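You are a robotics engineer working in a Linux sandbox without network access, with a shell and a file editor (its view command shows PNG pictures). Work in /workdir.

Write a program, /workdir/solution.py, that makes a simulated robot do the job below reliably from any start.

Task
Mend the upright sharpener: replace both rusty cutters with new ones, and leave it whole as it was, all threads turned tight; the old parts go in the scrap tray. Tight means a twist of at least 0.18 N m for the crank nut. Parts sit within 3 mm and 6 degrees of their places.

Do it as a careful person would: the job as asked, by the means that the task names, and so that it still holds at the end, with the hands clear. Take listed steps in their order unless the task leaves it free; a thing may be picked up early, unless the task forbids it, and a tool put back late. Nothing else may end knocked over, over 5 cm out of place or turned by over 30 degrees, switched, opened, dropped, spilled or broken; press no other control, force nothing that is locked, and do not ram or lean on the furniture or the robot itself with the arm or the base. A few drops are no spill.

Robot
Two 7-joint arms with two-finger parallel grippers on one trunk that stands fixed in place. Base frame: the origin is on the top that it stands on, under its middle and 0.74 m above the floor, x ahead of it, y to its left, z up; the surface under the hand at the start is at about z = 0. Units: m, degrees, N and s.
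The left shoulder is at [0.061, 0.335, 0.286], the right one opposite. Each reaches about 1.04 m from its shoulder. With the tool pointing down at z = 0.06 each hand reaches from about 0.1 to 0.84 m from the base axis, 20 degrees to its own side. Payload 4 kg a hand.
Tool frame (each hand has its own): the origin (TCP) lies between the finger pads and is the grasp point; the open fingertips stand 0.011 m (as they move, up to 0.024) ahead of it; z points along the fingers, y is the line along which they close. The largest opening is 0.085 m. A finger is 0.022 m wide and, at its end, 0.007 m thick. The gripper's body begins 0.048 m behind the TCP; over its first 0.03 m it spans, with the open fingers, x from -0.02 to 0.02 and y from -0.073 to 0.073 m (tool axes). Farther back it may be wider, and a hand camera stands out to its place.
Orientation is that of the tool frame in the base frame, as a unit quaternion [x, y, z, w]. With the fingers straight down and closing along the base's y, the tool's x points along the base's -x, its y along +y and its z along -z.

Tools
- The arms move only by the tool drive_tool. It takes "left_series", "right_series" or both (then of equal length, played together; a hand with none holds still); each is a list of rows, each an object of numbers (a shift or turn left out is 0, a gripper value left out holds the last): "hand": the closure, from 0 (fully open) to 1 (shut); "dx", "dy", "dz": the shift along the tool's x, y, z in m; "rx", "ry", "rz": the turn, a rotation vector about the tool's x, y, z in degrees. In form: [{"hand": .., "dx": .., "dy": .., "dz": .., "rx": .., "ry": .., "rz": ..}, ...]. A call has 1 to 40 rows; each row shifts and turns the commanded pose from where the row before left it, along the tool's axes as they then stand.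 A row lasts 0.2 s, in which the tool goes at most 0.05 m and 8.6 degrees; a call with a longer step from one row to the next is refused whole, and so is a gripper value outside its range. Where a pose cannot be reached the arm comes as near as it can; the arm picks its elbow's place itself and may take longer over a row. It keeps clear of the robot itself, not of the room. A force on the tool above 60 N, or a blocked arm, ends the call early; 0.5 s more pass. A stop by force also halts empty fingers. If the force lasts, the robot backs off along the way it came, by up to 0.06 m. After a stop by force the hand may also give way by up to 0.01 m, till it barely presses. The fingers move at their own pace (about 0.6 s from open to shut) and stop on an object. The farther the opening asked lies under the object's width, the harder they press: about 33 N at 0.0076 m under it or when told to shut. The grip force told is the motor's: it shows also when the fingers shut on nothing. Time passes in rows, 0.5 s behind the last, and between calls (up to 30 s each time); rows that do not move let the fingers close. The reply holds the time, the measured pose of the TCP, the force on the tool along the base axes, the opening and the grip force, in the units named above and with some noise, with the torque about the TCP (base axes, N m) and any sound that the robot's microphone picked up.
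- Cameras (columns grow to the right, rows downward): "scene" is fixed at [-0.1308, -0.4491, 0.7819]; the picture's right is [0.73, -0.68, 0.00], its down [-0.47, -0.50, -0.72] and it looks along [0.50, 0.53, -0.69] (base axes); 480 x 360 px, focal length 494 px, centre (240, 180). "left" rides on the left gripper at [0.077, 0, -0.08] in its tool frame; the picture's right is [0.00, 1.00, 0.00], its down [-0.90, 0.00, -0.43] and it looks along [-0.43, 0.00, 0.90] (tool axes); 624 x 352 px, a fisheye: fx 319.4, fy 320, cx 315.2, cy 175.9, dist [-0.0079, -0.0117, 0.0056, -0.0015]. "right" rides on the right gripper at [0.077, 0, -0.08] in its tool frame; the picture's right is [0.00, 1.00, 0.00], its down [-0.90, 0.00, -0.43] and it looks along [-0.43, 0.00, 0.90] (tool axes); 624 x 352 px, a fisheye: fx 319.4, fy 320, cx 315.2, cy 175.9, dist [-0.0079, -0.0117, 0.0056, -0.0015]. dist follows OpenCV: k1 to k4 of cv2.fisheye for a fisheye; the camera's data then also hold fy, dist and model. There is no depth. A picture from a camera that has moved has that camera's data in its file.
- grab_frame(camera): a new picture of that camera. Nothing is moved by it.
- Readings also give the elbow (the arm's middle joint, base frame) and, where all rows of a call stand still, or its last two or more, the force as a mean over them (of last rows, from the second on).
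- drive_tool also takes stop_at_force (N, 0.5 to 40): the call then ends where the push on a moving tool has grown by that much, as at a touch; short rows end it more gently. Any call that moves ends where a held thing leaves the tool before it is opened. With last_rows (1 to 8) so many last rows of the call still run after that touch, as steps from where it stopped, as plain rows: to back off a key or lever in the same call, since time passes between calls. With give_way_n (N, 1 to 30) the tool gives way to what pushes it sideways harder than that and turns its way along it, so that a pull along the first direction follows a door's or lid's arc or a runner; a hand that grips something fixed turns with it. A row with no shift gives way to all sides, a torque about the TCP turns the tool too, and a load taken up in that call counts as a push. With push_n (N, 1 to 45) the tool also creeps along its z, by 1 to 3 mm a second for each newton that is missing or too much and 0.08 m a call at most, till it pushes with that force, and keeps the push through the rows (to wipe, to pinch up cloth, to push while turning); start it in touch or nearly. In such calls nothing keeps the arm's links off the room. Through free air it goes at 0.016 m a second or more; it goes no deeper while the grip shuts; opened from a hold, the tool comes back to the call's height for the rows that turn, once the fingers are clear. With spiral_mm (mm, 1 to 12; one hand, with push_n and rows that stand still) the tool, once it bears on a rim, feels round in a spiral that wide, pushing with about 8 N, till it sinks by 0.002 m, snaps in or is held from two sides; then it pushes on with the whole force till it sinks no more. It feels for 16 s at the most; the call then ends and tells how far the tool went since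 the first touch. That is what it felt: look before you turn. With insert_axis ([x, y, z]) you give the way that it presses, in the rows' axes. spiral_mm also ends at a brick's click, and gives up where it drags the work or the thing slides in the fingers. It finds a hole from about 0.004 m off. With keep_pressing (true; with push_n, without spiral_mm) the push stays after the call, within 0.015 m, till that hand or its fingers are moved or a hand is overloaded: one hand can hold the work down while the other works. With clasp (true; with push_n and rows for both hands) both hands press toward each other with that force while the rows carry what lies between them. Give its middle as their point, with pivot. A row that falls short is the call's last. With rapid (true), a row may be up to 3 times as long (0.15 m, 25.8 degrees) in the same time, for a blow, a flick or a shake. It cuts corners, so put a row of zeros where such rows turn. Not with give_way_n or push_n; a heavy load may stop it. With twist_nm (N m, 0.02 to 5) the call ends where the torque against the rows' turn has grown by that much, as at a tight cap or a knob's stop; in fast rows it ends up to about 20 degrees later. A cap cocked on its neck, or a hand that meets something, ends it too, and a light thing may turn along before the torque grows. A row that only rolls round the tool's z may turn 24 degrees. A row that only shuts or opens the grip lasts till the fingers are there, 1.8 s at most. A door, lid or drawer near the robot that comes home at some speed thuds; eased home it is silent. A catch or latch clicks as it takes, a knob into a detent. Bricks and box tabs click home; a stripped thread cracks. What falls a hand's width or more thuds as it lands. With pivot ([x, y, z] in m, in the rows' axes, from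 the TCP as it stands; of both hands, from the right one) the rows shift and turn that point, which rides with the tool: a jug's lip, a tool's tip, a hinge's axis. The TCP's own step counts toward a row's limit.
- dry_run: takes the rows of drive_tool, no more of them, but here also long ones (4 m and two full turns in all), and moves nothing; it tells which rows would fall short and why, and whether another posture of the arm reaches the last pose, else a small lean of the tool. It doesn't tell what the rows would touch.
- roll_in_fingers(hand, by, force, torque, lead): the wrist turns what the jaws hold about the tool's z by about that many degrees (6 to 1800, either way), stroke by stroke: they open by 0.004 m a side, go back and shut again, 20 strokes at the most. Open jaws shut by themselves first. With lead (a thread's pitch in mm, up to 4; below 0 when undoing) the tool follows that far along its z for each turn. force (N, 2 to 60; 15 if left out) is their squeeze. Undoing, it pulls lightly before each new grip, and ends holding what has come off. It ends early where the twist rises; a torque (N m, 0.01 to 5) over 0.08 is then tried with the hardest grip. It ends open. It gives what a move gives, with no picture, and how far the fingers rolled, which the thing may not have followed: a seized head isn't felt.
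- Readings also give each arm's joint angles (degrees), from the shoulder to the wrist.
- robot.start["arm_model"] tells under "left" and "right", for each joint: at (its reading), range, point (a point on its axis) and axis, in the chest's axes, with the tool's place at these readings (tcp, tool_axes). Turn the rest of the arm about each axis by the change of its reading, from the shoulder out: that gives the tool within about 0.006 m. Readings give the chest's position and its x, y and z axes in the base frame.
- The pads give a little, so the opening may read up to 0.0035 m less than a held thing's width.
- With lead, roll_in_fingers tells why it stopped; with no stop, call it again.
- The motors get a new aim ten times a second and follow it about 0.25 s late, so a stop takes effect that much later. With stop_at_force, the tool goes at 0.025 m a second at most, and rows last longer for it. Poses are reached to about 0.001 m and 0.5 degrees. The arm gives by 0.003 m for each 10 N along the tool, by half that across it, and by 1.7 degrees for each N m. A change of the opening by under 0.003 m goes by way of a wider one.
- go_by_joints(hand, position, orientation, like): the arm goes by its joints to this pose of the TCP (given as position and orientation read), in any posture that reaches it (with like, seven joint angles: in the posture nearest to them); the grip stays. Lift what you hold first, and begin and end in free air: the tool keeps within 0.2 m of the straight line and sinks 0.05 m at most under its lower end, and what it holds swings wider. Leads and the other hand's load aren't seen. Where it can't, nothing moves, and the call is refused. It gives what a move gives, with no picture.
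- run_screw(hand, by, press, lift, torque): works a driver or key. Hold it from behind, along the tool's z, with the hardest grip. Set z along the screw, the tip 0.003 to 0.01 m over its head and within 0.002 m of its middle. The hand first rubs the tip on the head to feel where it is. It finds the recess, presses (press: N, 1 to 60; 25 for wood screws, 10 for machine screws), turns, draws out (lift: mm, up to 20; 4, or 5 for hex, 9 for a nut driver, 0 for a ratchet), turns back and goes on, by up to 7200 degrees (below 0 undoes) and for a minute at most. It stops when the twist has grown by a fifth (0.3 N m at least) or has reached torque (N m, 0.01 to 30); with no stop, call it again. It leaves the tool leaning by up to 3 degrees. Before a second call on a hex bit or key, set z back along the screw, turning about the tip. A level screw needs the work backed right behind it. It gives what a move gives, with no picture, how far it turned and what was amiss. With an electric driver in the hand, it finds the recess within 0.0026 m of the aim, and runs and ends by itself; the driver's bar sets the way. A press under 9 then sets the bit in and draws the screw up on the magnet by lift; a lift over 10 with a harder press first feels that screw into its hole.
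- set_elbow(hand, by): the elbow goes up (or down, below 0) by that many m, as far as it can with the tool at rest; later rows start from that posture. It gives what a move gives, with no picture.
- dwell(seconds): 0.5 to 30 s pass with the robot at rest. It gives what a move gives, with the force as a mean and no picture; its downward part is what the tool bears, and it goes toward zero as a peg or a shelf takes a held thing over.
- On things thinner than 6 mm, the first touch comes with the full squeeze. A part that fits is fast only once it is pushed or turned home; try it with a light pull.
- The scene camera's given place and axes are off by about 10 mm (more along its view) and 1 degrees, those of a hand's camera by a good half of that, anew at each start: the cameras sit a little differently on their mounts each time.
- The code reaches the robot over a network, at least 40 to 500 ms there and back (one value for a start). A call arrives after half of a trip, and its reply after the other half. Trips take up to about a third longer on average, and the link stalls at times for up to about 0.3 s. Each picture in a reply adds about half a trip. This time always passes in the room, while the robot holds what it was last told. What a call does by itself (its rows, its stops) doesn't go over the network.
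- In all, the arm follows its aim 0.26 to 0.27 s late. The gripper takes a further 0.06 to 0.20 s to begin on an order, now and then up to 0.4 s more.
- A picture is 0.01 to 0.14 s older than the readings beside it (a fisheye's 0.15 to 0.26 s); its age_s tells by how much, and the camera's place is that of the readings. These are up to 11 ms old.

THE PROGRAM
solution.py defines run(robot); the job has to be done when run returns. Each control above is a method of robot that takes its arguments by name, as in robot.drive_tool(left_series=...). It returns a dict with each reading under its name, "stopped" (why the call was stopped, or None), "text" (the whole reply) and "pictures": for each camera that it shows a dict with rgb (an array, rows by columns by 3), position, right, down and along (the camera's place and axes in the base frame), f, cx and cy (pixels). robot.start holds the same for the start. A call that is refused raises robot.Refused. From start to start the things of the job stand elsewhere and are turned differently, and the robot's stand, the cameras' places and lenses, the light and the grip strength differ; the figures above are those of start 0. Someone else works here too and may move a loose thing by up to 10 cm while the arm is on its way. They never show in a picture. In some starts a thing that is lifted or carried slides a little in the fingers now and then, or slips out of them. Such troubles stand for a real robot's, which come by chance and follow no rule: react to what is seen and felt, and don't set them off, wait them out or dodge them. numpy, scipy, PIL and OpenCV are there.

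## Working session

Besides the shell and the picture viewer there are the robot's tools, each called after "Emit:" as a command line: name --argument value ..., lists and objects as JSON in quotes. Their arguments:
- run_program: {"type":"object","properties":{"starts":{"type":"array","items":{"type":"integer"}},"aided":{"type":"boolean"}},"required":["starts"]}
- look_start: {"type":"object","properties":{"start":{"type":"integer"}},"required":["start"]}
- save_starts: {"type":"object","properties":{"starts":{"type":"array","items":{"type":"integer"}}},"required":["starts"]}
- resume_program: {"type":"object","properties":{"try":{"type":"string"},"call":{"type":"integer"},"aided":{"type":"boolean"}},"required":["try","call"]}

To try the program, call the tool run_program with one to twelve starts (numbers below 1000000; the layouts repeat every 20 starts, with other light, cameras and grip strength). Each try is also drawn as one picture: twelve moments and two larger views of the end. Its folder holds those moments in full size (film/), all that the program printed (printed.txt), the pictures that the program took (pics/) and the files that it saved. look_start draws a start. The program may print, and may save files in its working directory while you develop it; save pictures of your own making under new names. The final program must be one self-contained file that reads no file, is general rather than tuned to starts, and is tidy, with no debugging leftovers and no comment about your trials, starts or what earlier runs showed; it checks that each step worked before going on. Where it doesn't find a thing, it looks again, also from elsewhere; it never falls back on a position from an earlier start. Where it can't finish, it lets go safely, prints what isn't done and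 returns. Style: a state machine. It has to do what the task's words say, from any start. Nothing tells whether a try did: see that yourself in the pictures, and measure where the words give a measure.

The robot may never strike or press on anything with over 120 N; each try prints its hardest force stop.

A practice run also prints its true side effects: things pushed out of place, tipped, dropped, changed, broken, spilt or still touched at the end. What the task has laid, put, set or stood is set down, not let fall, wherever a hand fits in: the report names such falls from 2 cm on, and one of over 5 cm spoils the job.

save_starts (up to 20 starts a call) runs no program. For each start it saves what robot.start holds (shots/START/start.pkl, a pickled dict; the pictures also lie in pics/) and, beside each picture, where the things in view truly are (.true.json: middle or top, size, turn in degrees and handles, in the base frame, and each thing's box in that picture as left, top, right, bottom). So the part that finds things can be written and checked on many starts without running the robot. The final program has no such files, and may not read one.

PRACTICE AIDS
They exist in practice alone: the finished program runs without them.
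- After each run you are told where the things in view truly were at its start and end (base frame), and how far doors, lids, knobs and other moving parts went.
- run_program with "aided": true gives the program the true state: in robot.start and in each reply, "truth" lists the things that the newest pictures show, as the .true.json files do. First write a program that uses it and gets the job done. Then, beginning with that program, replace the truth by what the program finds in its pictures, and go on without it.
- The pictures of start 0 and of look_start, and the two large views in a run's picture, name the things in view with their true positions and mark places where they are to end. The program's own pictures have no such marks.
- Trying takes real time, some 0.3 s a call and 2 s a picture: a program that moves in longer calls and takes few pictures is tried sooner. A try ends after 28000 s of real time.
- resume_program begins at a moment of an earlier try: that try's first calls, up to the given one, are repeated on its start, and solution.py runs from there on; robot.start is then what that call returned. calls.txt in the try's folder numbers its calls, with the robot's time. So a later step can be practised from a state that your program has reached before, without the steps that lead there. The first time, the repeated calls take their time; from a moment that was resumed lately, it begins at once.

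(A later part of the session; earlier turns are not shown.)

View /tmp/m0.png

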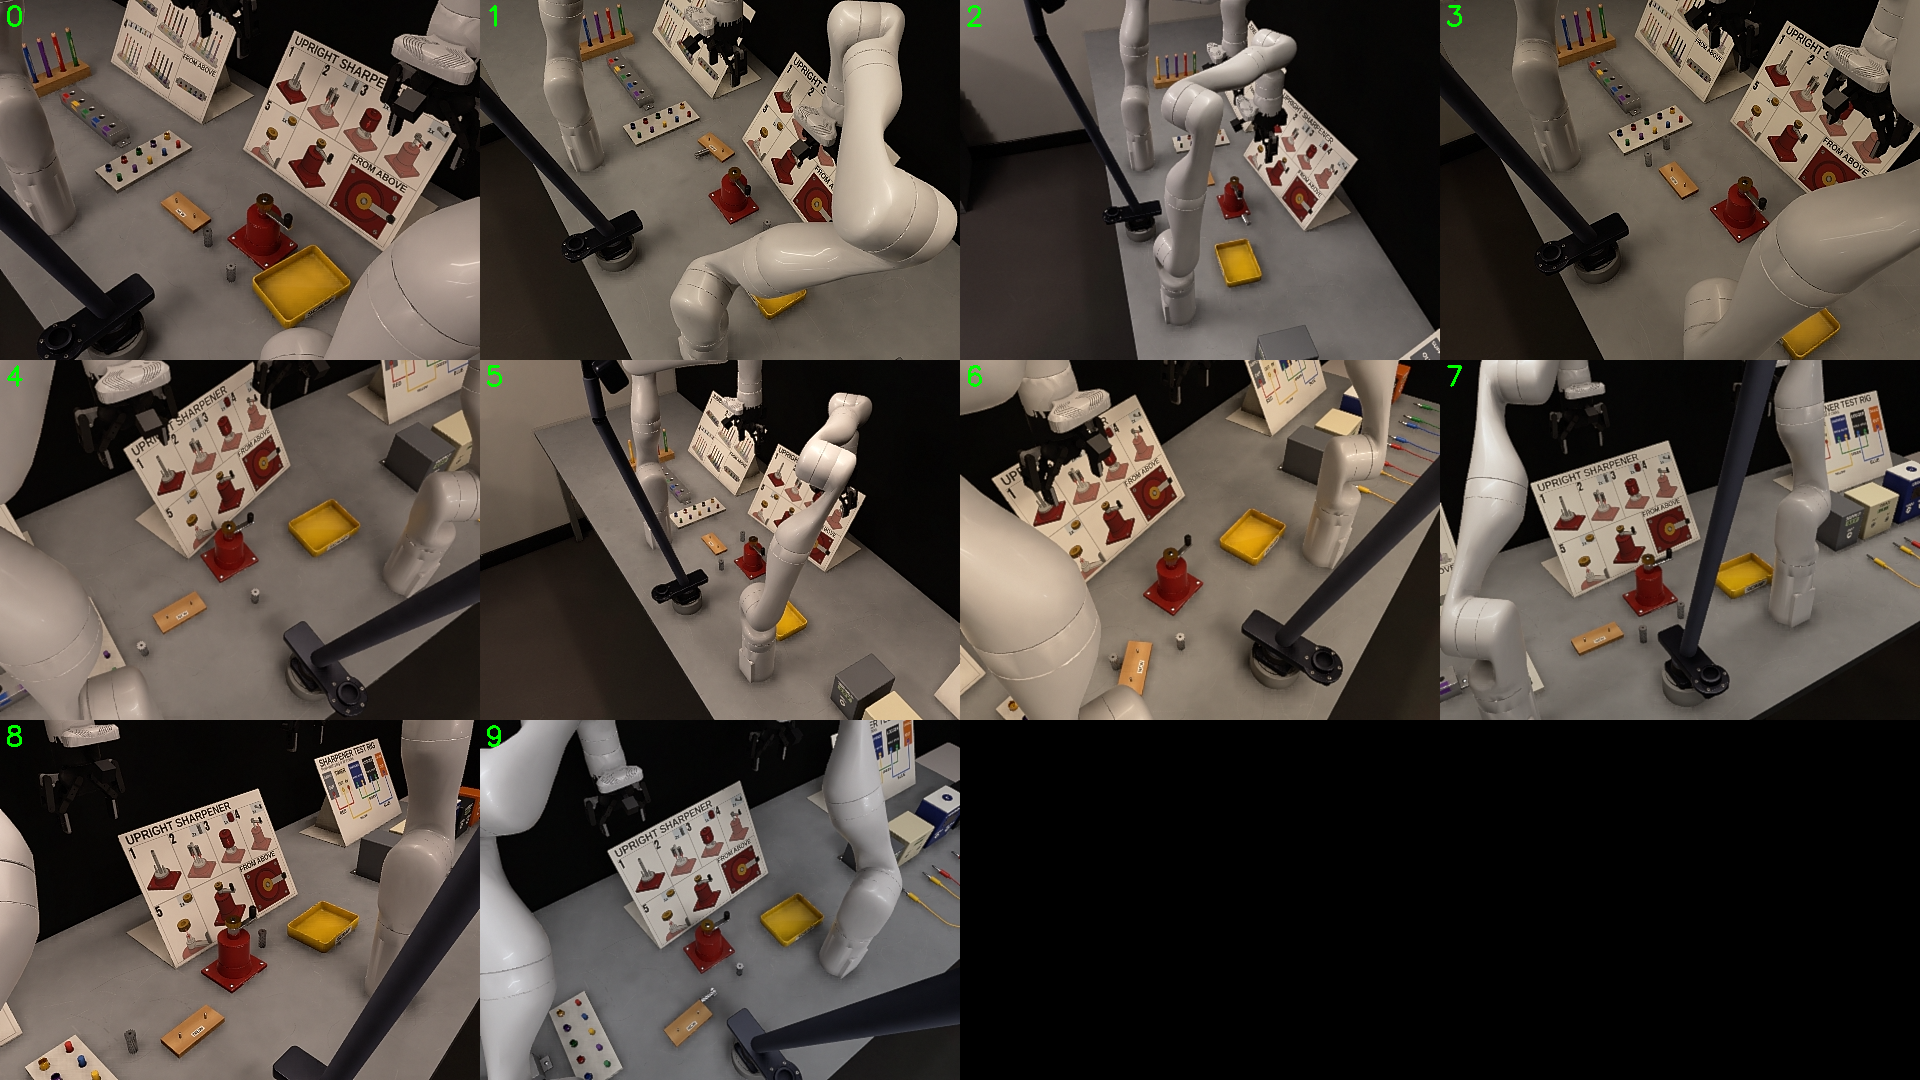

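View /tmp/m1.png

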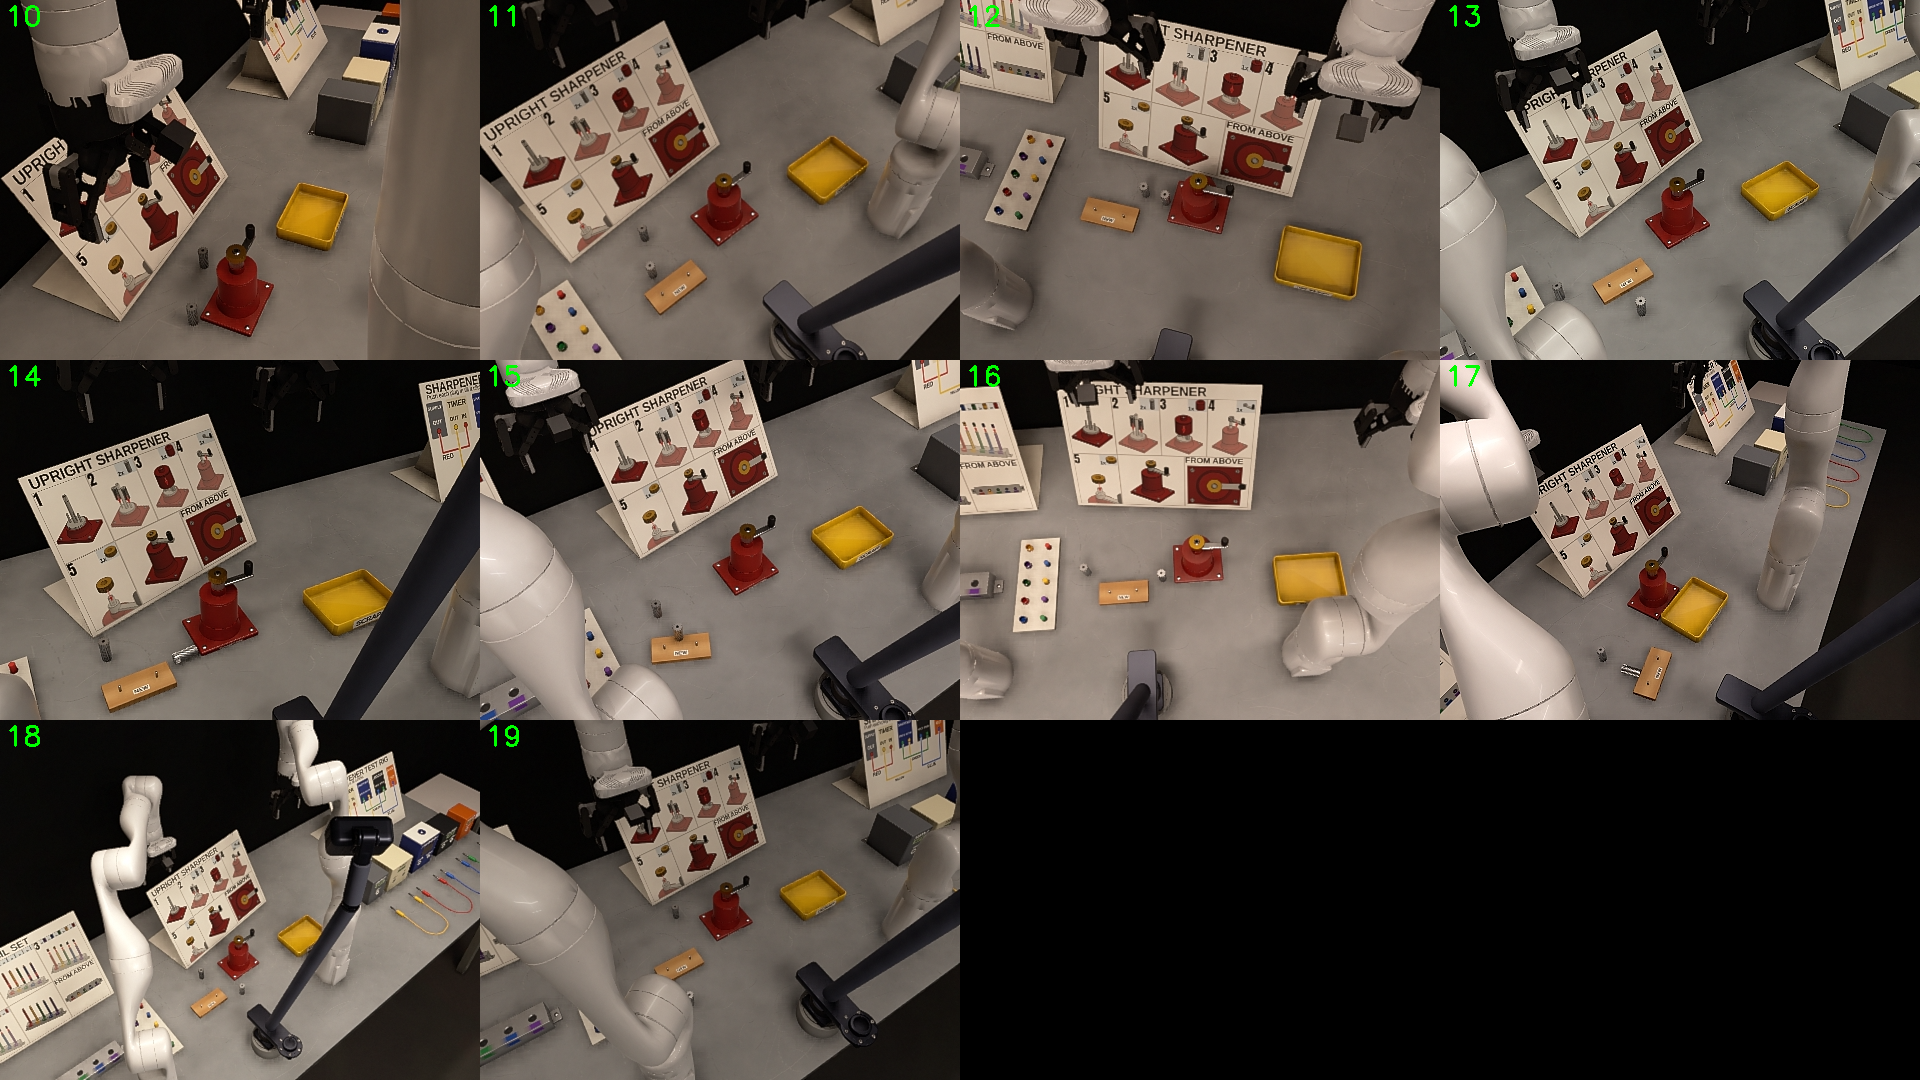

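```bash
mkdir -p /workdir/dev && cd /workdir/dev && cat > base.py <<'EOF'
import math, pickle, time
import numpy as np, cv2
from scipy.spatial.transform import Rotation as Rot

DOWN = np.array([[-1.,0,0],[0,1,0],[0,0,-1]])
def Rz(a): return Rot.from_euler('z',a,degrees=True).as_matrix()
def Ry(a): return Rot.from_euler('y',a,degrees=True).as_matrix()
def Rx(a): return Rot.from_euler('x',a,degrees=True).as_matrix()
def ori(yaw=0, pitch=0, roll=0):
    # yaw about base z, pitch about tool y (positive: camera looks more straight down)
    return Rz(yaw) @ DOWN @ Ry(pitch) @ Rx(roll)

class Arm:
    def __init__(s, robot, side):
        s.r=robot; s.side=side; s.last=robot.start; s.sync(); s.n=0
    def sync(s):
        s.p=np.array(s.last[s.side+'_position'],float); s.R=Rot.from_quat(s.last[s.side+'_orientation']).as_matrix()
    @property
    def pos(s): return np.array(s.last[s.side+'_position'],float)
    @property
    def rot(s): return Rot.from_quat(s.last[s.side+'_orientation']).as_matrix()
    @property
    def width(s): return s.last[s.side+'_grip_width']
    @property
    def force(s): return np.array(s.last[s.side+'_contact_force'])
    def rows(s,p,R,step=0.04,turn=8.0,p0=None,R0=None):
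        p0=s.p if p0 is None else p0; R0=s.R if R0 is None else R0
        rv=Rot.from_matrix(R0.T@R).as_rotvec(); d=np.asarray(p)-p0
        n=max(1,math.ceil(np.linalg.norm(d)/step-1e-6),math.ceil(np.degrees(np.linalg.norm(rv))/turn-1e-6))
        out=[]
        for i in range(n):
            Ri=R0@Rot.from_rotvec(rv*i/n).as_matrix(); t=Ri.T@d/n; w=np.degrees(rv/n)
            out.append(dict(dx=t[0],dy=t[1],dz=t[2],rx=w[0],ry=w[1],rz=w[2]))
        return [{k:float(v) for k,v in r.items()} for r in out]
    def drive(s,rows,**kw):
        t=time.time()
        s.last=s.r.drive_tool(**{s.side+'_series':rows},**kw); s.show('drive %d rows %s %.1fs'%(len(rows),kw,time.time()-t)); return s.last
    def show(s,tag=''):
        l=s.last;k=s.side
        print(f"[{l['clock']:.1f}] {tag} pos",l[k+'_position'],'ypr',np.round(Rot.from_matrix(s.rot@DOWN.T).as_euler('ZYX',degrees=True),1),'F',l[k+'_contact_force'],'T',l[k+'_wrist_torque'],'w',l[k+'_grip_width'],l[k+'_gripper_force'],'stop',l['stopped'], list(l.get('pictures',{})))
    def move(s,p,R=None,hand=None,step=0.04,turn=8.0,**kw):
        R=s.R if R is None else R
        rows=s.rows(p,R,step,turn)
        if hand is not None: rows[0]['hand']=hand
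        while rows:
            s.drive(rows[:40],**kw); rows=rows[40:]
            if s.last['stopped']: break
        if s.last['stopped'] or 'push_n' in kw or 'give_way_n' in kw: s.sync()
        else: s.p=np.array(p,float); s.R=R
        return s.last
    def hand(s,h): return s.drive([{'hand':h}])
    def call(s,name,**kw):
        t=time.time()
        s.last=getattr(s.r,name)(**kw); s.show(name+str(kw)+' %.1fs'%(time.time()-t)); print('   >>',extra(s.last)); s.sync(); return s.last
    def look(s,tag,cam=None):
        cam=cam or s.side
        r=s.r.grab_frame(camera=cam); pic=dict(r['pictures'][cam]); pic['tcp']=s.pos; pic['R']=s.rot; pic['width']=s.width; pic['truth']=r.get('truth')
        s.n+=1
        pickle.dump(pic,open(f'v_{tag}.pkl','wb'))
        return pic
def extra(l):
    return ' | '.join(x for x in l['text'].split('\n') if not x.startswith(('left_','right_','chest','clock')))
def truth(r,name):
    t=r['truth']
    if isinstance(t,dict): t=t['things']
    return [x for x in t if x['name']==name and 'centre' in x]
EOF
cat > e1.py <<'EOF'
def run(robot):
    print(robot.start['truth'])
    L=Arm(robot,'left'); R=Arm(robot,'right')
    c=np.array(truth(robot.start,'crank nut')[0]['centre'])
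    R.move([0.35,-0.35,0.37],ori())
    print(R.last['text']); print(R.last.keys())
    L.move([c[0],c[1],0.25],ori()); L.look('a')
    L.move([c[0],c[1],0.17],ori()); L.look('b')
    L.move([c[0],c[1],0.17],ori(-90)); L.look('c')
    L.move([c[0]-0.04,c[1],0.2],ori(0)); 
    L.move([c[0]+0.08,c[1]+0.08,0.22],ori(0,-30)); L.look('d')
    L.move([c[0]+0.08,c[1]-0.04,0.22],ori(0,-30)); L.look('e')
    L.move([c[0]-0.03,c[1]+0.0,0.16],ori(0,-20)); L.look('f')
    L.move([c[0]-0.06,c[1]+0.0,0.16],ori(0,-30)); 
    L.move([c[0]-0.06,c[1]+0.0,0.11],ori(0,-30)); L.look('g')
    L.move([0.25,0.054,0.16],ori(0,0));
    L.move([0.25,0.054,0.08],ori(0,0)); L.look('h')
    L.hand(0.6); L.look('i')
    L.hand(1); L.look('j')
    L.move([0.25,0.054,0.3],ori(0,0));
    print(robot.dry_run(left_series=[{'rz':170}])['text'])
    print(robot.dry_run(left_series=[{'rz':-170}])['text'])
EOF
cat base.py e1.py > ../solution.py
```

```text
(no output)
```

Emit:
run_program --starts '[0]' --aided true

```text
start 0: the program ran to its end; ended at 37 s after 27 calls; force stops 0; side effects: none; picture: runs/002_start0/film.png
truly, at the start (base frame, m): new cutter middle [0.25, 0.054, 0.021], turned -86.0 degrees; new cutter middle [0.227, -0.038, 0.021], turned 19.0 degrees; bell housing middle [0.33, -0.02, 0.068], turned -90.0 degrees; crank middle [0.33, -0.047, 0.118], turned -90.0 degrees; crank nut middle [0.33, -0.02, 0.123], turned -90.0 degrees; scrap tray top [0.304, -0.144, 0.004], turned -10.0 degrees; scrap tray middle [0.304, -0.144, 0.015], turned -10.0 degrees; cutter board middle [0.27, 0.15, 0.012], turned -90.0 degrees; leaflet middle [0.591, 0.002, 0.133], turned -92.0 degrees; eraser plug middle [0.347, 0.323, 0.019], turned -90.0 degrees; eraser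 plug middle [0.389, 0.323, 0.019], turned -90.0 degrees; eraser plug middle [0.305, 0.323, 0.019], turned -90.0 degrees; eraser plug middle [0.263, 0.323, 0.019], turned -90.0 degrees; eraser plug middle [0.221, 0.323, 0.019], turned -90.0 degrees; ferrule middle [0.347, 0.367, 0.017], turned -90.0 degrees; tip board middle [0.305, 0.345, 0.006], turned -90.0 degrees
truly, at the end (base frame, m): new cutter middle [0.25, 0.054, 0.021], turned -86.0 degrees; new cutter middle [0.227, -0.038, 0.021], turned 19.0 degrees; bell housing middle [0.33, -0.02, 0.068], turned -90.0 degrees; crank middle [0.33, -0.047, 0.118], turned -90.0 degrees; crank nut middle [0.33, -0.02, 0.123], turned -90.0 degrees; scrap tray top [0.304, -0.144, 0.004], turned -10.0 degrees; cutter board middle [0.27, 0.15, 0.012], turned -90.0 degrees; scrap tray middle [0.304, -0.144, 0.015], turned -10.0 degrees; eraser plug middle [0.263, 0.323, 0.019], turned -90.0 degrees; eraser plug middle [0.221, 0.323, 0.019], turned -90.0 degrees; eraser plug middle [0.305, 0.323, 0.019], turned -90.0 degrees; eraser plug middle [0.347, 0.323, 0.019], turned -90.0 degrees; leaflet middle [0.591, 0.002, 0.133], turned -92.0 degrees; eraser plug middle [0.389, 0.323, 0.019], turned -90.0 degrees; tip board middle [0.305, 0.345, 0.006], turned -90.0 degrees; ferrule middle [0.263, 0.367, 0.017], turned -90.0 degrees
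ight_position', 'right_orientation', 'right_contact_force', 'right_wrist_torque', 'right_grip_width', 'right_gripper_force', 'right_joint angles', 'right_elbow', "right joints allow a turn about the tool's z of", 'chest position', 'chest axes', 'truth', 'pictures'])
[4.2] drive 5 rows {} 1.8s pos [0.3304, -0.0187, 0.2518] ypr [0. 0. 0.] F [0.3, -0.2, -0.5] T [0.01, 0.0, -0.03] w 0.0855 0.1 stop None []
[6.2] drive 2 rows {} 1.2s pos [0.3304, -0.0202, 0.1709] ypr [-0.1  0.   0.1] F [0.0, 0.3, -0.6] T [0.01, 0.02, 0.0] w 0.0855 0.2 stop None []
[10.8] drive 12 rows {} 3.2s pos [0.3296, -0.0194, 0.1708] ypr [-89.8   0.   -0.2] F [0.3, 0.4, 0.3] T [-0.01, 0.05, -0.03] w 0.0855 0.2 stop None []
[14.8] drive 12 rows {} 3.0s pos [0.2901, -0.0188, 0.1995] ypr [-0.  -0.2  0.1] F [-0.3, 0.4, 0.0] T [-0.01, -0.01, 0.01] w 0.0855 0.0 stop None []
[16.6] drive 4 rows {} 2.2s pos [0.4091, 0.0596, 0.2195] ypr [  0.2 -29.9  -0.3] F [0.0, -0.2, 0.4] T [0.03, 0.01, 0.01] w 0.0855 0.0 stop None []
[19.5] drive 3 rows {} 1.6s pos [0.4121, -0.0592, 0.2219] ypr [  0.2 -30.   -0.2] F [0.4, -0.3, -0.1] T [-0.02, 0.01, 0.0] w 0.0855 0.0 stop None []
[22.6] drive 4 rows {} 1.8s pos [0.2999, -0.019, 0.1622] ypr [  0.  -20.1   0. ] F [0.1, -0.1, 0.2] T [-0.03, 0.04, 0.01] w 0.0855 0.0 stop None []
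[24.6] drive 2 rows {} 1.2s pos [0.2701, -0.0194, 0.1619] ypr [  0.2 -29.8   0.1] F [0.5, -0.4, -0.5] T [0.01, 0.02, 0.0] w 0.0855 0.0 stop None []
[25.9] drive 2 rows {} 1.0s pos [0.2704, -0.0185, 0.1098] ypr [ -0.1 -30.1   0. ] F [0.0, 0.8, -0.6] T [-0.04, 0.02, 0.0] w 0.0855 0.0 stop None []
[28.2] drive 4 rows {} 1.5s pos [0.2511, 0.0533, 0.1612] ypr [-0.2 -0.2 -0.3] F [-0.8, 0.9, -0.2] T [0.04, 0.01, -0.06] w 0.0855 0.0 stop None []
[29.5] drive 2 rows {} 1.4s pos [0.2503, 0.0546, 0.079] ypr [-0.2  0.1  0.1] F [-0.1, 0.3, -0.3] T [-0.01, 0.0, -0.01] w 0.0855 0.1 stop None []
[31.7] drive 1 rows {} 1.1s pos [0.2503, 0.0546, 0.0792] ypr [-0.2 -0.1  0. ] F [0.7, 0.5, 0.3] T [0.0, 0.02, 0.01] w 0.0343 0.0 stop None []
[33.6] drive 1 rows {} 1.0s pos [0.2503, 0.0546, 0.0792] ypr [-0.2 -0.1  0. ] F [0.4, 0.2, -0.4] T [0.0, -0.02, 0.01] w 0.0 26.9 stop None []
[36.3] drive 6 rows {} 2.0s pos [0.2499, 0.0568, 0.2984] ypr [-0.2 -0.1 -0.2] F [0.0, -0.4, -0.5] T [-0.02, 0.0, 0.01] w 0.0 26.9 stop None []
left hand would fall short: row 1 (row 1: joint 6, 7 at its end (1 is at the shoulder); short by 0.002 m and 43.0 degrees; another posture of the arm reaches the last pose)
every row is in reach
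```

```bash
cd /workdir; ls -R runs/002_start0 | head -70; head -c 5000 runs/002_start0/printed.txt | tail -c 1800; cat runs/002_start0/calls.txt | head -8 | cut -c1-300
cat > dev/mont.py <<'EOF'
import sys,pickle,cv2,numpy as np,glob,os
def load(f):
    if f.endswith('.pkl'): return pickle.load(open(f,'rb'))['rgb'][:,:,::-1].copy()
    return cv2.imread(f)
if __name__=='__main__':
    cols=int(sys.argv[1]); sc=float(sys.argv[2]); fs=sys.argv[3:]
    crop=None
    if ',' in fs[0]: crop=[int(x) for x in fs[0].split(',')]; fs=fs[1:]
    ims=[]
    for f in fs:
        im=load(f)
        if crop: im=im[crop[1]:crop[3],crop[0]:crop[2]]
        im=cv2.resize(im,None,fx=sc,fy=sc,interpolation=cv2.INTER_CUBIC)
        cv2.putText(im,os.path.basename(f)[:-4],(4,16),0,0.5,(0,255,0),1); ims.append(im)
    H=max(i.shape[0] for i in ims);W=max(i.shape[1] for i in ims)
    ims=[cv2.copyMakeBorder(i,0,H-i.shape[0],0,W-i.shape[1],0) for i in ims]
    while len(ims)%cols: ims.append(np.zeros_like(ims[0]))
    cv2.imwrite('/tmp/m.png',np.vstack([np.hstack(ims[i:i+cols]) for i in range(0,len(ims),cols)]))
EOF
python3 dev/mont.py 2 1.5 runs/002_start0/v_{b,c,d,e,g,h}.pkl
```

```text
runs/002_start0:
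calls.txt
film
film.png
pics
printed.txt
solution.py
v_a.pkl
v_b.pkl
v_c.pkl
v_d.pkl
v_e.pkl
v_f.pkl
v_g.pkl
v_h.pkl
v_i.pkl
v_j.pkl

runs/002_start0/film:
00_0s.png
01_6s.png
02_6s.png
03_15s.png
04_15s.png
05_23s.png
06_23s.png
07_28s.png
08_28s.png
09_34s.png
10_34s.png
11_37s.png

runs/002_start0/pics:
000_left.json
000_left.png
000_right.json
000_right.png
000_scene.json
000_scene.png
003_left.json
003_left.png
006_left.json
006_left.png
008_left.json
008_left.png
012_left.json
012_left.png
014_left.json
014_left.png
017_left.json
017_left.png
020_left.json
020_left.png
024_left.json
024_left.png
026_left.json
026_left.png
029_left.json
029_left.png
ck', 'left_position', 'left_orientation', 'left_contact_force', 'left_wrist_torque', 'left_grip_width', 'left_gripper_force', 'left_joint angles', 'left_elbow', 'right_position', 'right_orientation', 'right_contact_force', 'right_wrist_torque', 'right_grip_width', 'right_gripper_force', 'right_joint angles', 'right_elbow', "right joints allow a turn about the tool's z of", 'chest position', 'chest axes', 'truth', 'pictures'])
[4.2] drive 5 rows {} 1.8s pos [0.3304, -0.0187, 0.2518] ypr [0. 0. 0.] F [0.3, -0.2, -0.5] T [0.01, 0.0, -0.03] w 0.0855 0.1 stop None []
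[6.2] drive 2 rows {} 1.2s pos [0.3304, -0.0202, 0.1709] ypr [-0.1  0.   0.1] F [0.0, 0.3, -0.6] T [0.01, 0.02, 0.0] w 0.0855 0.2 stop None []
[10.8] drive 12 rows {} 3.2s pos [0.3296, -0.0194, 0.1708] ypr [-89.8   0.   -0.2] F [0.3, 0.4, 0.3] T [-0.01, 0.05, -0.03] w 0.0855 0.2 stop None []
[14.8] drive 12 rows {} 3.0s pos [0.2901, -0.0188, 0.1995] ypr [-0.  -0.2  0.1] F [-0.3, 0.4, 0.0] T [-0.01, -0.01, 0.01] w 0.0855 0.0 stop None []
[16.6] drive 4 rows {} 2.2s pos [0.4091, 0.0596, 0.2195] ypr [  0.2 -29.9  -0.3] F [0.0, -0.2, 0.4] T [0.03, 0.01, 0.01] w 0.0855 0.0 stop None []
[19.5] drive 3 rows {} 1.6s pos [0.4121, -0.0592, 0.2219] ypr [  0.2 -30.   -0.2] F [0.4, -0.3, -0.1] T [-0.02, 0.01, 0.0] w 0.0855 0.0 stop None []
[22.6] drive 4 rows {} 1.8s pos [0.2999, -0.019, 0.1622] ypr [  0.  -20.1   0. ] F [0.1, -0.1, 0.2] T [-0.03, 0.04, 0.01] w 0.0855 0.0 stop None []
[24.6] drive 2 rows {} 1.2s pos [0.2701, -0.0194, 0.1619] ypr [  0.2 -29.8   0.1] F [0.5, -0.4, -0.5] T [0.01, 0.02, 0.0] w 0.0855 0.0 stop None []
[25.9] drive 2 rows {} 1.0s pos [0.2704, -0.0185, 0.1098] ypr [ -0.1 -30.1   0. ] F [0.0, 0.8, -0.6] T [-0.04, 0.02, 0.0] w 0.0855 0.0 stop None []
[28.2] drive 4 rows {} 1.5s pos [0.2511, 0.0533, 01 1.5 s drive_tool
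2 4.2 s drive_tool
3 4.6 s grab_frame
4 6.2 s drive_tool
5 6.5 s grab_frame
6 10.8 s drive_tool
7 11.2 s grab_frame
8 14.8 s drive_tool
```

View /tmp/m.png

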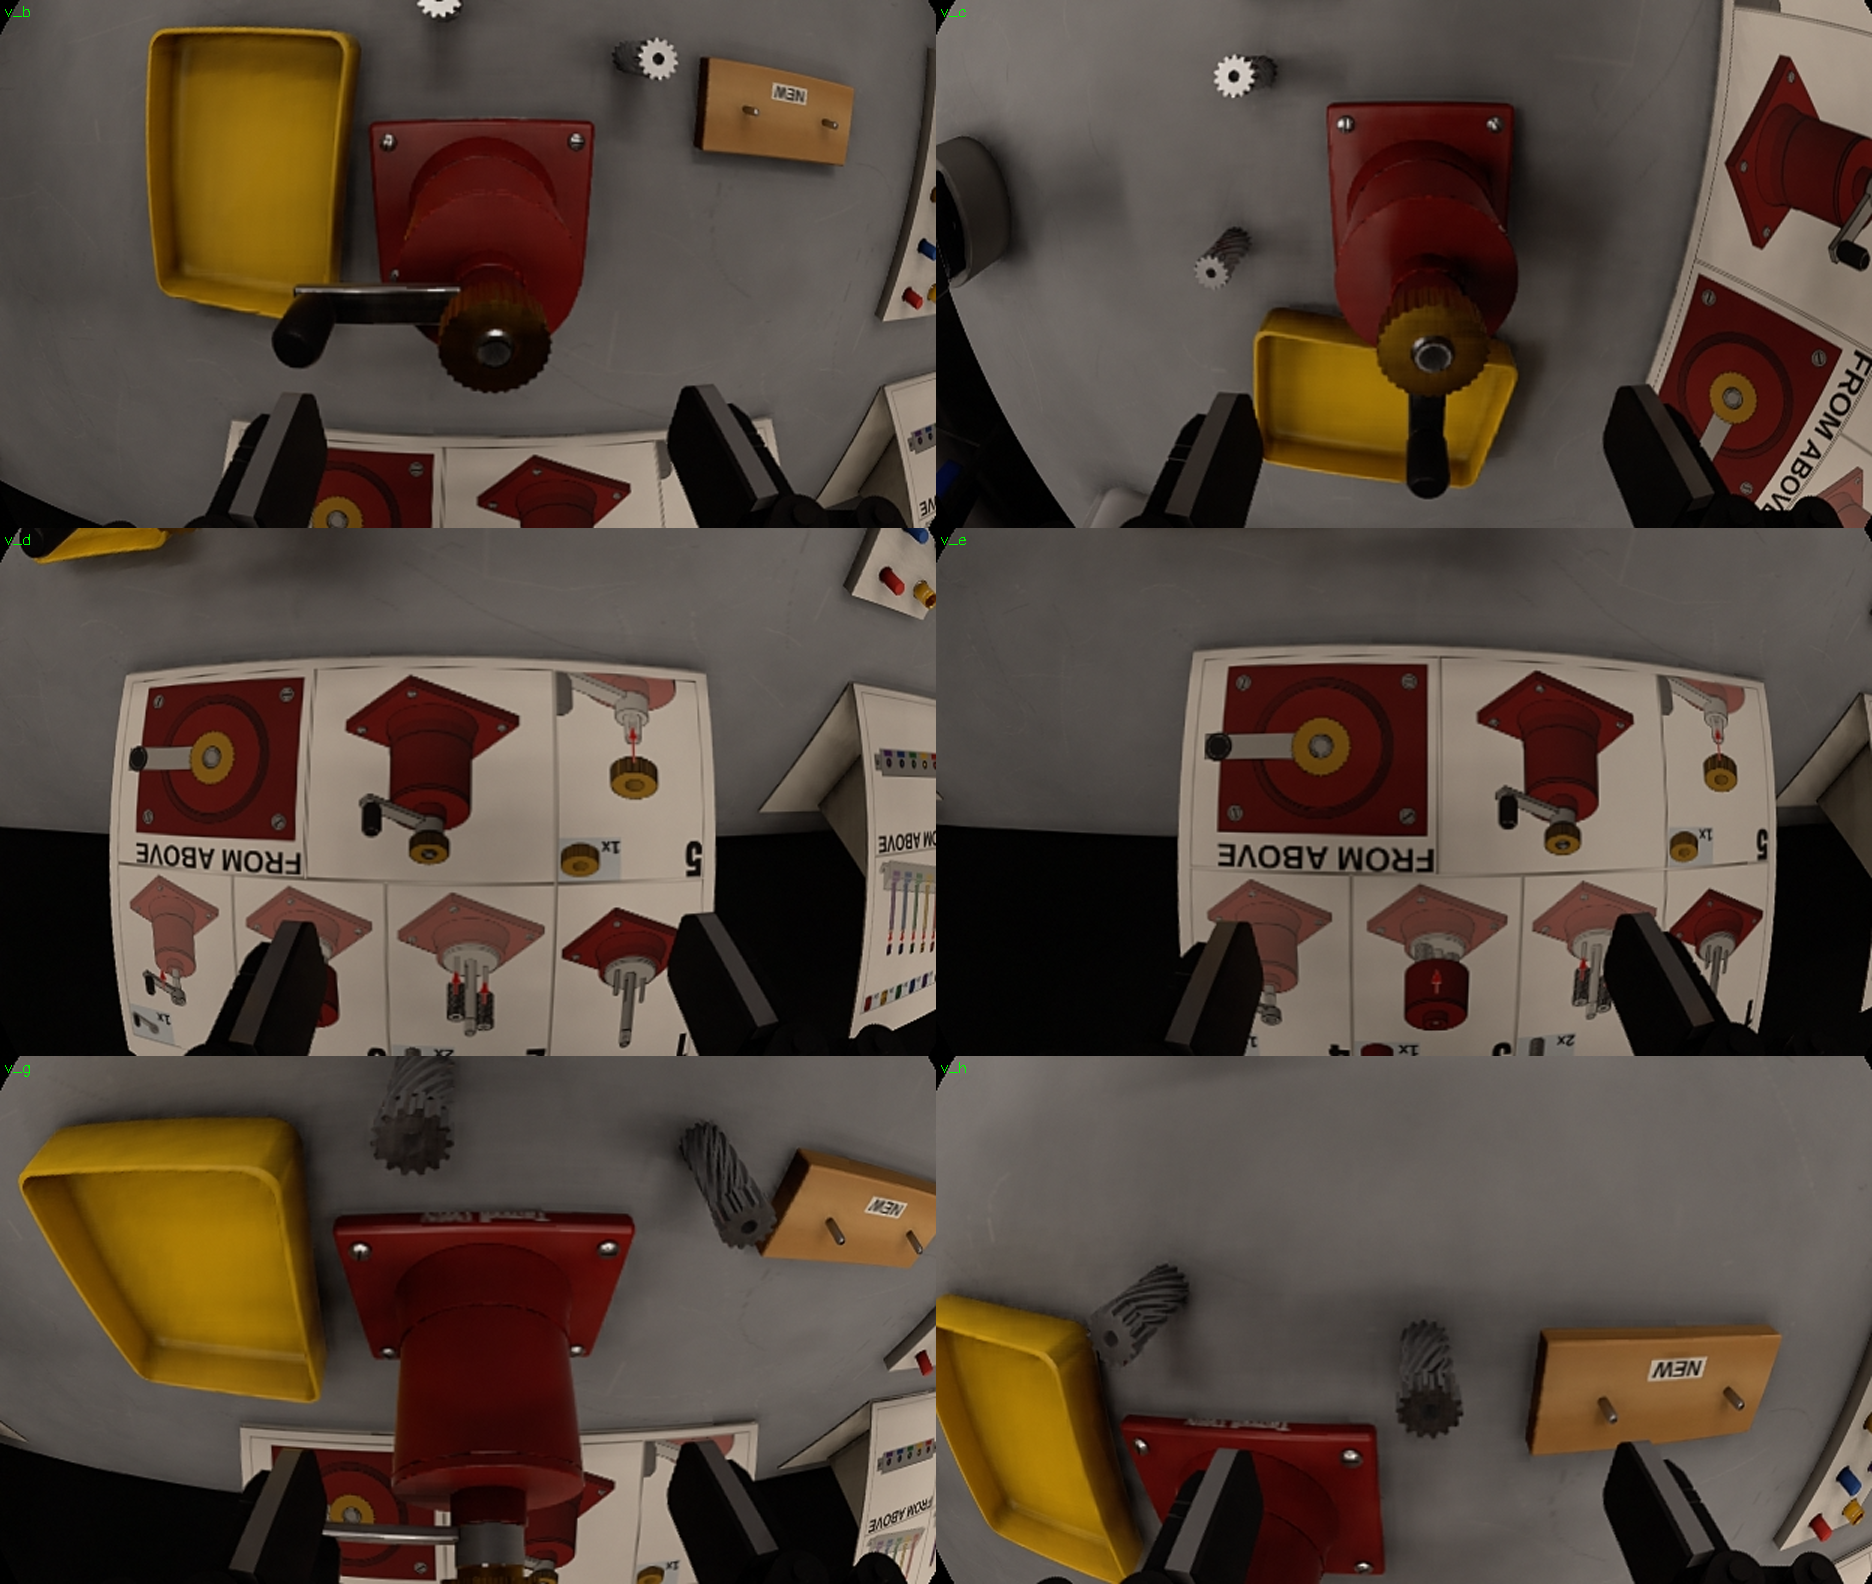

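```bash
cd /workdir/dev && grep -m1 -A22 "^clock" ../runs/002_start0/printed.txt | tail -12 | cut -c1-200; cat > e2.py <<'EOF'
def H(w): return float(np.clip(1-w/0.0855,0,1))
def run(robot):
    L=Arm(robot,'left'); R=Arm(robot,'right')
    c=np.array(truth(robot.start,'crank nut')[0]['centre'])
    R.move([0.35,-0.35,0.37],ori())
    L.move([c[0],c[1],0.18],ori(-45),hand=H(0.046))
    L.move([c[0],c[1],0.141],step=0.02,stop_at_force=8); L.look('a')
    L.hand(H(0.02)); L.look('b')
    L.call('roll_in_fingers',hand='left',by=-180,force=40,lead=-1.5)
    print(truth(L.last,'crank nut'),truth(L.last,'crank')); L.look('c')
    for i in range(6):
        L.call('roll_in_fingers',hand='left',by=-360,force=30,lead=-1.5)
        p=L.look('d%d'%i); print(truth(p,'crank nut'),truth(p,'crank'))
        if L.last['left_gripper_force']>3: break
    L.move(L.p+[0,0,0.03]); L.look('e')
EOF
cat base.py e2.py > ../solution.py
```

```text
right_contact_force: [-0.1, -0.8, 0.9]
right_wrist_torque: [-0.01, 0.01, 0.0]
right_grip_width: 0.0852
right_gripper_force: 0.1
right_joint angles: [-80.4, 25.7, -107.8, 96.8, 24.4, 91.3, 151.4]
right_elbow: [0.0778, -0.5074, 0.6688]
right joints allow a turn about the tool's z of: [360.0, -60.0]
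chest position: [0.0002, -0.0, 0.2859]
chest axes: [[1.0, -0.0001, 0.0], [0.0001, 1.0, 0.0], [0.0, 0.0, 1.0]]
dict_keys(['stopped', 'text', 'clock', 'left_position', 'left_orientation', 'left_contact_force', 'left_wrist_torque', 'left_grip_width', 'left_gripper_force', 'left_joint angles', 'left_elbow', 'righ
[4.2] drive 5 rows {} 1.8s pos [0.3304, -0.0187, 0.2518] ypr [0. 0. 0.] F [0.3, -0.2, -0.5] T [0.01, 0.0, -0.03] w 0.0855 0.1 stop None []
[6.2] drive 2 rows {} 1.2s pos [0.3304, -0.0202, 0.1709] ypr [-0.1  0.   0.1] F [0.0, 0.3, -0.6] T [0.01, 0.02, 0.0] w 0.0855 0.2 stop None []
```

Emit:
run_program --starts '[0]' --aided true

```text
start 0: the program ran to its end; ended at 260 s after 22 calls; force stops 0; side effects: none; picture: runs/003_start0/film.png
truly, at the start (base frame, m): new cutter middle [0.25, 0.054, 0.021], turned -86.0 degrees; new cutter middle [0.227, -0.038, 0.021], turned 19.0 degrees; bell housing middle [0.33, -0.02, 0.068], turned -90.0 degrees; crank middle [0.33, -0.047, 0.118], turned -90.0 degrees; crank nut middle [0.33, -0.02, 0.123], turned -90.0 degrees; scrap tray top [0.304, -0.144, 0.004], turned -10.0 degrees; scrap tray middle [0.304, -0.144, 0.015], turned -10.0 degrees; cutter board middle [0.27, 0.15, 0.012], turned -90.0 degrees; leaflet middle [0.591, 0.002, 0.133], turned -92.0 degrees; eraser plug middle [0.347, 0.323, 0.019], turned -90.0 degrees; eraser plug middle [0.389, 0.323, 0.019], turned -90.0 degrees; eraser plug middle [0.305, 0.323, 0.019], turned -90.0 degrees; eraser plug middle [0.263, 0.323, 0.019], turned -90.0 degrees; eraser plug middle [0.221, 0.323, 0.019], turned -90.0 degrees; ferrule middle [0.347, 0.367, 0.017], turned -90.0 degrees; tip board middle [0.305, 0.345, 0.006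], turned -90.0 degrees
truly, at the end (base frame, m): new cutter middle [0.25, 0.054, 0.021], turned -86.0 degrees; new cutter middle [0.227, -0.038, 0.021], turned 19.0 degrees; bell housing middle [0.33, -0.02, 0.068], turned -90.0 degrees; crank middle [0.33, -0.048, 0.117], turned -90.0 degrees; crank nut middle [0.33, -0.02, 0.134], turned -58.0 degrees; scrap tray top [0.304, -0.144, 0.004], turned -10.0 degrees; scrap tray middle [0.304, -0.144, 0.015], turned -10.0 degrees; cutter board middle [0.27, 0.15, 0.012], turned -90.0 degrees; leaflet middle [0.591, 0.002, 0.133], turned -92.0 degrees; eraser plug middle [0.347, 0.323, 0.019], turned -90.0 degrees; eraser plug middle [0.305, 0.323, 0.019], turned -90.0 degrees; eraser plug middle [0.389, 0.323, 0.019], turned -90.0 degrees; eraser plug middle [0.263, 0.323, 0.019], turned -90.0 degrees; eraser plug middle [0.221, 0.323, 0.019], turned -90.0 degrees; tip board middle [0.305, 0.345, 0.006], turned -90.0 degrees; ferrule middle [0.347, 0.367, 0.017], turned -90.0 degrees
-0.02, 0.128], 'size': [0.032, 0.032, 0.015], 'yaw': 90.0, 'tilt': 0, 'foot_top_z': [0.12, 0.135]}] [{'name': 'crank', 'centre': [0.33, -0.048, 0.117], 'size': [0.078, 0.023, 0.031], 'yaw': -90.0, 'tilt': 1, 'foot_top_z': [0.101, 0.133]}]
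[130.0] roll_in_fingers{'hand': 'left', 'by': -360, 'force': 30, 'lead': -1.5} 47.5s pos [0.3302, -0.0206, 0.1475] ypr [-45.3  -0.5   0.7] F [0.5, 0.0, 0.5] T [-0.02, -0.02, 0.01] w 0.0472 0.1 stop None []
   >> fingers rolled: -360.0 | strokes: 3
[{'name': 'crank nut', 'centre': [0.33, -0.02, 0.13], 'size': [0.032, 0.032, 0.015], 'yaw': 90.0, 'tilt': 0, 'foot_top_z': [0.122, 0.137]}] [{'name': 'crank', 'centre': [0.33, -0.048, 0.117], 'size': [0.078, 0.023, 0.031], 'yaw': -90.0, 'tilt': 1, 'foot_top_z': [0.101, 0.133]}]
[169.5] roll_in_fingers{'hand': 'left', 'by': -360, 'force': 30, 'lead': -1.5} 46.9s pos [0.3298, -0.0201, 0.1494] ypr [-45.2  -0.2   0.4] F [-0.7, 0.5, -0.9] T [0.01, 0.03, 0.03] w 0.0472 0.1 stop None []
   >> fingers rolled: -360.0 | strokes: 3
[{'name': 'crank nut', 'centre': [0.33, -0.02, 0.131], 'size': [0.032, 0.032, 0.015], 'yaw': 90.0, 'tilt': 0, 'foot_top_z': [0.124, 0.139]}] [{'name': 'crank', 'centre': [0.33, -0.048, 0.117], 'size': [0.078, 0.023, 0.031], 'yaw': -90.0, 'tilt': 1, 'foot_top_z': [0.101, 0.133]}]
[208.7] roll_in_fingers{'hand': 'left', 'by': -360, 'force': 30, 'lead': -1.5} 45.4s pos [0.3298, -0.0202, 0.1515] ypr [-45.2  -0.    0.3] F [-0.3, 0.0, -0.6] T [-0.01, -0.02, 0.0] w 0.0472 0.1 stop None []
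   >> fingers rolled: -360.0 | strokes: 3
[{'name': 'crank nut', 'centre': [0.33, -0.02, 0.133], 'size': [0.032, 0.032, 0.015], 'yaw': 90.0, 'tilt': 0, 'foot_top_z': [0.126, 0.141]}] [{'name': 'crank', 'centre': [0.33, -0.048, 0.117], 'size': [0.078, 0.023, 0.031], 'yaw': -90.0, 'tilt': 1, 'foot_top_z': [0.101, 0.133]}]
[257.4] roll_in_fingers{'hand': 'left', 'by': -360, 'force': 30, 'lead': -1.5} 55.7s pos [0.33, -0.0202, 0.1533] ypr [-46.1   0.1   0.2] F [0.7, -0.4, 0.2] T [0.01, 0.01, 0.03] w 0.0465 0.0 stop None []
   >> fingers rolled: -360.0 | strokes: 5
[{'name': 'crank nut', 'centre': [0.33, -0.02, 0.134], 'size': [0.032, 0.032, 0.015], 'yaw': -58.0, 'tilt': 0, 'foot_top_z': [0.127, 0.142]}] [{'name': 'crank', 'centre': [0.33, -0.048, 0.117], 'size': [0.078, 0.023, 0.031], 'yaw': -90.0, 'tilt': 1, 'foot_top_z': [0.101, 0.133]}]
[259.2] drive 1 rows {} 1.3s pos [0.3296, -0.0205, 0.1841] ypr [-46.1  -0.    0.3] F [-0.1, 0.1, -0.6] T [0.01, -0.03, 0.02] w 0.0465 0.0 stop None []
```

```bash
cd /workdir; sed -e "s/'size': \[[^]]*\], //g" -e "s/'name': //g" runs/003_start0/printed.txt | head -16 | cut -c1-260; python3 dev/mont.py 3 1.6 150,120,520,352 runs/003_start0/v_{a,b,c,d3,d5,e}.pkl
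```

```text
[1.5] drive 3 rows {} 1.0s pos [0.3501, -0.3508, 0.3686] ypr [-0.  -0.2  0.1] F [0.0, -0.8, 0.9] T [-0.01, 0.01, 0.0] w 0.0852 0.1 stop None []
[4.6] drive 7 rows {} 2.5s pos [0.3297, -0.0202, 0.1792] ypr [-45.    0.2   0.2] F [0.3, 0.0, -0.7] T [-0.02, 0.0, 0.01] w 0.0464 0.1 stop None []
[7.1] drive 2 rows {'stop_at_force': 8} 2.3s pos [0.33, -0.0207, 0.1412] ypr [-45.    0.3   0.1] F [0.2, 0.0, -0.3] T [-0.03, -0.02, 0.0] w 0.0464 0.0 stop None []
[10.0] drive 1 rows {} 3.5s pos [0.3304, -0.0207, 0.1417] ypr [-44.9   0.2   0.2] F [0.9, 2.4, 2.6] T [0.02, 0.02, -0.03] w 0.0312 32.2 stop None []
[22.2] roll_in_fingers{'hand': 'left', 'by': -180, 'force': 40, 'lead': -1.5} 27.8s pos [0.3295, -0.0194, 0.1425] ypr [135.   0.   0.] F [-0.7, -0.3, -0.3] T [0.0, -0.01, 0.02] w 0.0472 0.0 stop None []
   >> fingers rolled: -180.0 | strokes: 2
[{'crank nut', 'centre': [0.33, -0.02, 0.124], 'yaw': 90.0, 'tilt': 0, 'foot_top_z': [0.117, 0.132]}] [{'crank', 'centre': [0.33, -0.048, 0.117], 'yaw': -90.0, 'tilt': 1, 'foot_top_z': [0.101, 0.133]}]
[51.7] roll_in_fingers{'hand': 'left', 'by': -360, 'force': 30, 'lead': -1.5} 55.1s pos [0.3301, -0.02, 0.1441] ypr [-45.   -0.3  -0.2] F [0.1, -0.6, 0.6] T [-0.02, 0.0, 0.01] w 0.0472 0.0 stop None []
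   >> fingers rolled: -360.0 | strokes: 3
[{'crank nut', 'centre': [0.33, -0.02, 0.126], 'yaw': 90.0, 'tilt': 0, 'foot_top_z': [0.119, 0.134]}] [{'crank', 'centre': [0.33, -0.048, 0.117], 'yaw': -90.0, 'tilt': 1, 'foot_top_z': [0.101, 0.133]}]
[90.8] roll_in_fingers{'hand': 'left', 'by': -360, 'force': 30, 'lead': -1.5} 48.1s pos [0.3296, -0.0196, 0.1462] ypr [-45.2  -0.6   0.3] F [0.4, 0.9, 0.6] T [-0.04, 0.0, 0.01] w 0.0472 0.0 stop None []
   >> fingers rolled: -360.0 | strokes: 3
[{'crank nut', 'centre': [0.33, -0.02, 0.128], 'yaw': 90.0, 'tilt': 0, 'foot_top_z': [0.12, 0.135]}] [{'crank', 'centre': [0.33, -0.048, 0.117], 'yaw': -90.0, 'tilt': 1, 'foot_top_z': [0.101, 0.133]}]
[130.0] roll_in_fingers{'hand': 'left', 'by': -360, 'force': 30, 'lead': -1.5} 47.5s pos [0.3302, -0.0206, 0.1475] ypr [-45.3  -0.5   0.7] F [0.5, 0.0, 0.5] T [-0.02, -0.02, 0.01] w 0.0472 0.1 stop None []
   >> fingers rolled: -360.0 | strokes: 3
[{'crank nut', 'centre': [0.33, -0.02, 0.13], 'yaw': 90.0, 'tilt': 0, 'foot_top_z': [0.122, 0.137]}] [{'crank', 'centre': [0.33, -0.048, 0.117], 'yaw': -90.0, 'tilt': 1, 'foot_top_z': [0.101, 0.133]}]
```

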